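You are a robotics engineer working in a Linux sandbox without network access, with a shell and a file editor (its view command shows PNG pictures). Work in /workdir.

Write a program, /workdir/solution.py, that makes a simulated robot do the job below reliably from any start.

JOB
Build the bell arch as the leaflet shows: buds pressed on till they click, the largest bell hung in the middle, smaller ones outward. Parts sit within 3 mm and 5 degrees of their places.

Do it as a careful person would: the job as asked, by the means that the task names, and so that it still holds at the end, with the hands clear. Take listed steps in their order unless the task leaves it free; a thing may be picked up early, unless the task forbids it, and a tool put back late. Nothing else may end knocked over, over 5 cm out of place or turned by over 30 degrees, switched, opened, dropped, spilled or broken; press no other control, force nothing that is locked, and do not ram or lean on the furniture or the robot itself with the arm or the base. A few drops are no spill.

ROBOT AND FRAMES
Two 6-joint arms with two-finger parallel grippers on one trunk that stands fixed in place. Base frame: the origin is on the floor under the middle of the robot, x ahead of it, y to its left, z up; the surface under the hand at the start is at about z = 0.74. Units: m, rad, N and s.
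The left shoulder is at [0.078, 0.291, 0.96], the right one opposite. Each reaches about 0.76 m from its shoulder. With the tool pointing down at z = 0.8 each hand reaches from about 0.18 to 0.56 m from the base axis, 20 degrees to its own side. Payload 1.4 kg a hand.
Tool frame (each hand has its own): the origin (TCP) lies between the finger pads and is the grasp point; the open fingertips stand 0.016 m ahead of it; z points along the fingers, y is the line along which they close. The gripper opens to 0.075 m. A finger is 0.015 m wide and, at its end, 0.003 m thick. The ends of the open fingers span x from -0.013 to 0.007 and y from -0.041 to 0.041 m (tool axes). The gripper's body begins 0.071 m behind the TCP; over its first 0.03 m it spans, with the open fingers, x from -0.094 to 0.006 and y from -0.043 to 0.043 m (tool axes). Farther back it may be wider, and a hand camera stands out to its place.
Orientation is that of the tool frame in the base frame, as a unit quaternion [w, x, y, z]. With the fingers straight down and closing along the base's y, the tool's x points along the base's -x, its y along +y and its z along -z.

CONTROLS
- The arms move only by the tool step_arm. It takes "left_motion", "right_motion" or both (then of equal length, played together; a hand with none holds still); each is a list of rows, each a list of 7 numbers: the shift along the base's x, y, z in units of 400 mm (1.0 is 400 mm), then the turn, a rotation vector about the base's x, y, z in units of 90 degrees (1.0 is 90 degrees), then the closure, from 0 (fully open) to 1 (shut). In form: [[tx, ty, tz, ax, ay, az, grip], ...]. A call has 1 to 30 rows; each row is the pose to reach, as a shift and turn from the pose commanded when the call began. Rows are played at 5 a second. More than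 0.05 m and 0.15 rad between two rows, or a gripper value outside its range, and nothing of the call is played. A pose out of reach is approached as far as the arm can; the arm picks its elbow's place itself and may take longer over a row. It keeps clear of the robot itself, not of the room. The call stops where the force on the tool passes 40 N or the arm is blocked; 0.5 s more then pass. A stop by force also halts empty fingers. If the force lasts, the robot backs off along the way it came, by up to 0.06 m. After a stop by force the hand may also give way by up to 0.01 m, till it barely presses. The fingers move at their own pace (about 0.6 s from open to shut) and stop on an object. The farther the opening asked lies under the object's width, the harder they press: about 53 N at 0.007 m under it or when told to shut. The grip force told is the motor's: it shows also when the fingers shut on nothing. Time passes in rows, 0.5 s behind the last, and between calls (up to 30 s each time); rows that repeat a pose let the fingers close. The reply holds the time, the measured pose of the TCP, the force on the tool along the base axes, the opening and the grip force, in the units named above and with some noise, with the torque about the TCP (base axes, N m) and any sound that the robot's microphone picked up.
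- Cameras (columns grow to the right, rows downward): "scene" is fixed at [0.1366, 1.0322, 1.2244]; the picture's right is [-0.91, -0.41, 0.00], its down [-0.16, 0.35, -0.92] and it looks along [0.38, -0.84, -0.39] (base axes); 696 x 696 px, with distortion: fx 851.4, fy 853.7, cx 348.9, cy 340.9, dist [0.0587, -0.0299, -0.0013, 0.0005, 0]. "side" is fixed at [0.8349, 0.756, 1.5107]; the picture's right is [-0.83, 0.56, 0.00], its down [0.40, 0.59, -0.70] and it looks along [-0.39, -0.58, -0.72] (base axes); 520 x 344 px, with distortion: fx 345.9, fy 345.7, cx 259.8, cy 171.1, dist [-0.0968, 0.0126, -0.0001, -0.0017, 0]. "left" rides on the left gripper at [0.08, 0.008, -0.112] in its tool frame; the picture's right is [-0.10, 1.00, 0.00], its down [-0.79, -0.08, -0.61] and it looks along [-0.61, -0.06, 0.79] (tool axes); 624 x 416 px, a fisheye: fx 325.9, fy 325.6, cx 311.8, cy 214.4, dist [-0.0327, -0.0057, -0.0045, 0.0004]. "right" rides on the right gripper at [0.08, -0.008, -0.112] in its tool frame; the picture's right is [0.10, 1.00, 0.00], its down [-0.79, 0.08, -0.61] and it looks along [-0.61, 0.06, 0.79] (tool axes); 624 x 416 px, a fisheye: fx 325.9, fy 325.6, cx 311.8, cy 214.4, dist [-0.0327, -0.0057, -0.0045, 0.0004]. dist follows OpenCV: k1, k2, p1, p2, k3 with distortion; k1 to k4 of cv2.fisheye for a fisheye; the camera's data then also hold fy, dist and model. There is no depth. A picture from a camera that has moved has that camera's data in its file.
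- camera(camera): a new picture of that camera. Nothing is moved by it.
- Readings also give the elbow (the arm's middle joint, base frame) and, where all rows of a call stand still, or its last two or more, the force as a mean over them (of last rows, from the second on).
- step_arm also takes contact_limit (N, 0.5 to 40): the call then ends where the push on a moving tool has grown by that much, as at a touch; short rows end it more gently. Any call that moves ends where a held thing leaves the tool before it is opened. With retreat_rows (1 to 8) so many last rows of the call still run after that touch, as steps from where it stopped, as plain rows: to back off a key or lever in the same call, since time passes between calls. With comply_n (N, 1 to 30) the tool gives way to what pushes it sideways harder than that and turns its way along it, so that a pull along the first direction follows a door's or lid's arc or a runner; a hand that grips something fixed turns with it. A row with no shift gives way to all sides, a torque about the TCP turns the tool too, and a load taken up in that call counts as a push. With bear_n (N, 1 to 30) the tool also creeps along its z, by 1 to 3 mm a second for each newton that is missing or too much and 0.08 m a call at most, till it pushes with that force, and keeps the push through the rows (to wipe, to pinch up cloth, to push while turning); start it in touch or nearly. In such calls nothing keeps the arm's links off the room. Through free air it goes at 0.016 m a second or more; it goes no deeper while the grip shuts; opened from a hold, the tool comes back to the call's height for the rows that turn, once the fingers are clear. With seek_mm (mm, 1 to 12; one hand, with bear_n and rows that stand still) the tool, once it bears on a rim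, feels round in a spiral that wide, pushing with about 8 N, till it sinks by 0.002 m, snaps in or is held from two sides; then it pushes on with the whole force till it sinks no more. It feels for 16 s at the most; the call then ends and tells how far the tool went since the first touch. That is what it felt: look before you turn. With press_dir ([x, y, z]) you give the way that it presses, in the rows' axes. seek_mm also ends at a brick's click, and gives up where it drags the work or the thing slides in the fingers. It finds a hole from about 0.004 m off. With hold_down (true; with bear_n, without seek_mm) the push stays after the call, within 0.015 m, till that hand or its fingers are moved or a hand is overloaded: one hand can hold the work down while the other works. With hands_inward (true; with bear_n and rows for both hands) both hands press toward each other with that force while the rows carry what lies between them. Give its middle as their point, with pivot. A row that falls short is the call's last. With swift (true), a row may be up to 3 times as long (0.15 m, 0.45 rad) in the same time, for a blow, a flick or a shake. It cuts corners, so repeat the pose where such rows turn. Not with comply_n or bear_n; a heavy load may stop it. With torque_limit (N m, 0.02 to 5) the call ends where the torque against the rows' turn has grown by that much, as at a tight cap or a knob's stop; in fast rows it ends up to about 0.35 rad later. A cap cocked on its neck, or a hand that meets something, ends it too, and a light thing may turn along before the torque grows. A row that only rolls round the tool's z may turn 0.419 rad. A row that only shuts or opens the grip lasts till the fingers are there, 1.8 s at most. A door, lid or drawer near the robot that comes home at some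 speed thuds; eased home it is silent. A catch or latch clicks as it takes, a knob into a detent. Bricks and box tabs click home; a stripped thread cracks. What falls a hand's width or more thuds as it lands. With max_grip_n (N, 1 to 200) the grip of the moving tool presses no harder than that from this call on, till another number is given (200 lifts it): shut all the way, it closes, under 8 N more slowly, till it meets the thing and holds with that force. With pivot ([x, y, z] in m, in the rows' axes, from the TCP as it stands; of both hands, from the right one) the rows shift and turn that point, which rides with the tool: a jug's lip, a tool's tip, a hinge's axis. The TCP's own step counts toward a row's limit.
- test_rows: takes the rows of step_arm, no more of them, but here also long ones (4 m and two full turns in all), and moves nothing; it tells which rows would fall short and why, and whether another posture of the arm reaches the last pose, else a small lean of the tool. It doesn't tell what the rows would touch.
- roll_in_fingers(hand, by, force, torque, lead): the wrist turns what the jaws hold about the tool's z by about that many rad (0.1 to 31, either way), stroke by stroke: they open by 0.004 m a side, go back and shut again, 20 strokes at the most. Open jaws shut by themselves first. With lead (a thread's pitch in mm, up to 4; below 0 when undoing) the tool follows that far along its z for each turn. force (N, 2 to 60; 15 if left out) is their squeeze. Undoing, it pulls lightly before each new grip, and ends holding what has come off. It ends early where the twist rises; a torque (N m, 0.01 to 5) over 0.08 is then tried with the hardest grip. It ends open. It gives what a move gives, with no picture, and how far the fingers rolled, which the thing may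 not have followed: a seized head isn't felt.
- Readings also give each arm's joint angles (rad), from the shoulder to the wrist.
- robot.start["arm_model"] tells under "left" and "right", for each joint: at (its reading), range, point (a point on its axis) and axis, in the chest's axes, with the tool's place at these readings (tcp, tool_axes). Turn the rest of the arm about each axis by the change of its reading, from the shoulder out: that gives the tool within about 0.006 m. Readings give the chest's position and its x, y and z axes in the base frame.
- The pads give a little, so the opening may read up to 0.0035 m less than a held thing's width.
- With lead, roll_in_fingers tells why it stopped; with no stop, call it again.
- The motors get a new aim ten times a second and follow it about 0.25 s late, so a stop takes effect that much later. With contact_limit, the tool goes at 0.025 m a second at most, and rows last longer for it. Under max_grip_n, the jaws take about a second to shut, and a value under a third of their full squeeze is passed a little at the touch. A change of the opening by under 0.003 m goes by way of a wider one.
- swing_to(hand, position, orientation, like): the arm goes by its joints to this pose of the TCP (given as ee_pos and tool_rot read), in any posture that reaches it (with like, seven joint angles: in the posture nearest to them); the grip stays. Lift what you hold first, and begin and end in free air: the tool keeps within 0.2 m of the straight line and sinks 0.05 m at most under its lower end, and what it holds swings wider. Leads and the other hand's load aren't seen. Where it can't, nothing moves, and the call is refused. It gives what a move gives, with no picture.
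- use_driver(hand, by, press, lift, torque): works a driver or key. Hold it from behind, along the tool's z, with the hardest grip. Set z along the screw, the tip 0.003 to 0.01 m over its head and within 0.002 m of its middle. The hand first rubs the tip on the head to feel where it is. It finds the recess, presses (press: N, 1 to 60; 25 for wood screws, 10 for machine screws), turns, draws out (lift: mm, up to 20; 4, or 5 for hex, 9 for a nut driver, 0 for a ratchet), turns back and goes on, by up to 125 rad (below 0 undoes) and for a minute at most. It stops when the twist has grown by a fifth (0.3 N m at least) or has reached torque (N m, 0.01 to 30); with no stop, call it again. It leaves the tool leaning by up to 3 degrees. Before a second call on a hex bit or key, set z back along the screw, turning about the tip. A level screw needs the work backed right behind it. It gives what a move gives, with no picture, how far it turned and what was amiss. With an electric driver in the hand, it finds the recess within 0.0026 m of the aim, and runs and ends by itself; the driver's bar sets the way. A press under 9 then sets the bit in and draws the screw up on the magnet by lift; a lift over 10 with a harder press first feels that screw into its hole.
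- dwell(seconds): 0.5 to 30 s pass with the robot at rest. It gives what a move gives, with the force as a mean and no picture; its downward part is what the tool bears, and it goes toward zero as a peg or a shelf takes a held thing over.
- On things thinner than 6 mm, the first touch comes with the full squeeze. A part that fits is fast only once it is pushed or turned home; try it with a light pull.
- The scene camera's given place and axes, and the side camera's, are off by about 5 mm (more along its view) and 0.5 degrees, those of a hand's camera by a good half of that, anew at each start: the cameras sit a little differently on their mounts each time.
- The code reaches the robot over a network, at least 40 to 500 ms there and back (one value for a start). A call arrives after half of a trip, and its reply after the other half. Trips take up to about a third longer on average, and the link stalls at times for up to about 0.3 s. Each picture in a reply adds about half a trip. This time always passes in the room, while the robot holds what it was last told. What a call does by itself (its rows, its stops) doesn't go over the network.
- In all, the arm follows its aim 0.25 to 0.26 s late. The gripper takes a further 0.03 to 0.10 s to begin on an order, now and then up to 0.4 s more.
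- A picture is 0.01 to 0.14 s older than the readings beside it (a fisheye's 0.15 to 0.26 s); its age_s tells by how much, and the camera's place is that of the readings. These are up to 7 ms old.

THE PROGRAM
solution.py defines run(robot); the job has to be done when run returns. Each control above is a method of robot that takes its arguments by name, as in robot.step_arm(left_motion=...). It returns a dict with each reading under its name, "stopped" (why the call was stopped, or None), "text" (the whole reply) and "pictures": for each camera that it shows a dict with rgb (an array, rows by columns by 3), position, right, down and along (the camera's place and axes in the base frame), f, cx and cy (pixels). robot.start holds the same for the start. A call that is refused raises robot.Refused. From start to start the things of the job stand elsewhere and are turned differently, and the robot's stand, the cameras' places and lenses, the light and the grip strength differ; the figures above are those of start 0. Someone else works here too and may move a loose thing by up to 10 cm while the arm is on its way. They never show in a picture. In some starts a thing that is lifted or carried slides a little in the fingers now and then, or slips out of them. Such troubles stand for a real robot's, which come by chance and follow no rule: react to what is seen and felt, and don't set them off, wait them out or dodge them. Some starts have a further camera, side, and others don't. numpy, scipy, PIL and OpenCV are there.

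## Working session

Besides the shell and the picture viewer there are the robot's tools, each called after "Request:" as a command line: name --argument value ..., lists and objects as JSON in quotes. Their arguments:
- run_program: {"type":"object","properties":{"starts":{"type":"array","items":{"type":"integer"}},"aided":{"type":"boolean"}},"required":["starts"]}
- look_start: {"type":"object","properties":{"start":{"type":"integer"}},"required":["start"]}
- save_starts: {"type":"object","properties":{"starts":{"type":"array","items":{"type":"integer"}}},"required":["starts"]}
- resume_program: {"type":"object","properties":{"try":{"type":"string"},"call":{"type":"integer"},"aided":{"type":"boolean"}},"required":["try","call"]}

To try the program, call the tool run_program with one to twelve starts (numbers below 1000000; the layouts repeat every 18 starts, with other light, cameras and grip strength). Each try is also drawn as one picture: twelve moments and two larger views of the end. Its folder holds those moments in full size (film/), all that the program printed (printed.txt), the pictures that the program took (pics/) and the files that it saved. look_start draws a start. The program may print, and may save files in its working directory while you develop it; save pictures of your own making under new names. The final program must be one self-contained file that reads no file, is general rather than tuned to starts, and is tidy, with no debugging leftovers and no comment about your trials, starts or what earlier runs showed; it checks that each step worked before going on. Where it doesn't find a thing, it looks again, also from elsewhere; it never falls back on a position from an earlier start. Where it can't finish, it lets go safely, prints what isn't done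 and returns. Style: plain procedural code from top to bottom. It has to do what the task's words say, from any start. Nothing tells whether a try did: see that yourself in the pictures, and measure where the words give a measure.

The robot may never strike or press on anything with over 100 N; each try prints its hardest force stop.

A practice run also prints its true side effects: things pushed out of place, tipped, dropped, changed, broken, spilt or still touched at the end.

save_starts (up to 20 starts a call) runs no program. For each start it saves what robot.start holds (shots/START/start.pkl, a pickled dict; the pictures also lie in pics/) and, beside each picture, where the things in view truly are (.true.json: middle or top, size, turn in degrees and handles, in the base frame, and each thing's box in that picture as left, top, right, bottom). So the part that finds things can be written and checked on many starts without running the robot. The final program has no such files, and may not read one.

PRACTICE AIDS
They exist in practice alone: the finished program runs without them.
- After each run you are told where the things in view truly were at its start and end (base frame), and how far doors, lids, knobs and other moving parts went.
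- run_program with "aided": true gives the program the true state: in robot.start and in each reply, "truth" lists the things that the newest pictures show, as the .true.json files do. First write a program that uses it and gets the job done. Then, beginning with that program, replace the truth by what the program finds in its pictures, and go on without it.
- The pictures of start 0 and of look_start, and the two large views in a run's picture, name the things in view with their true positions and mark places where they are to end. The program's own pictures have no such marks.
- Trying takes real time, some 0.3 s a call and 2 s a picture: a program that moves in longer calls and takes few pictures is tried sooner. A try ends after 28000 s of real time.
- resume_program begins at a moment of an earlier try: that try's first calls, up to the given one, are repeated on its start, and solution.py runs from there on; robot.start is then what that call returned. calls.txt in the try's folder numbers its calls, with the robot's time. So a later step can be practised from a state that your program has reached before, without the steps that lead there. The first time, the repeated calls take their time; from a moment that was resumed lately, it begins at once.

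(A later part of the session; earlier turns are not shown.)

View /workdir/runs/030_start237/film.png

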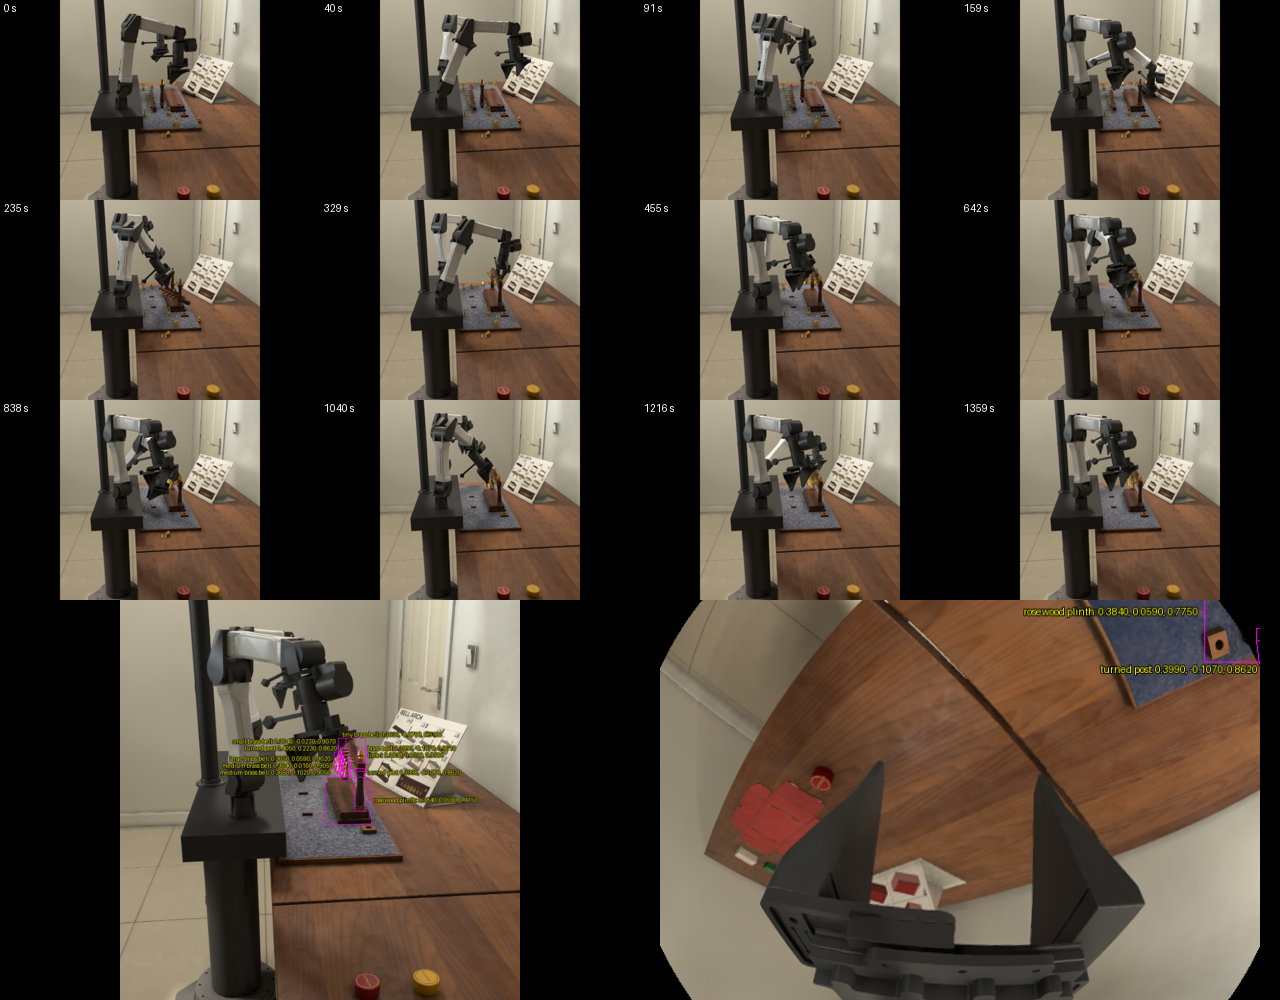

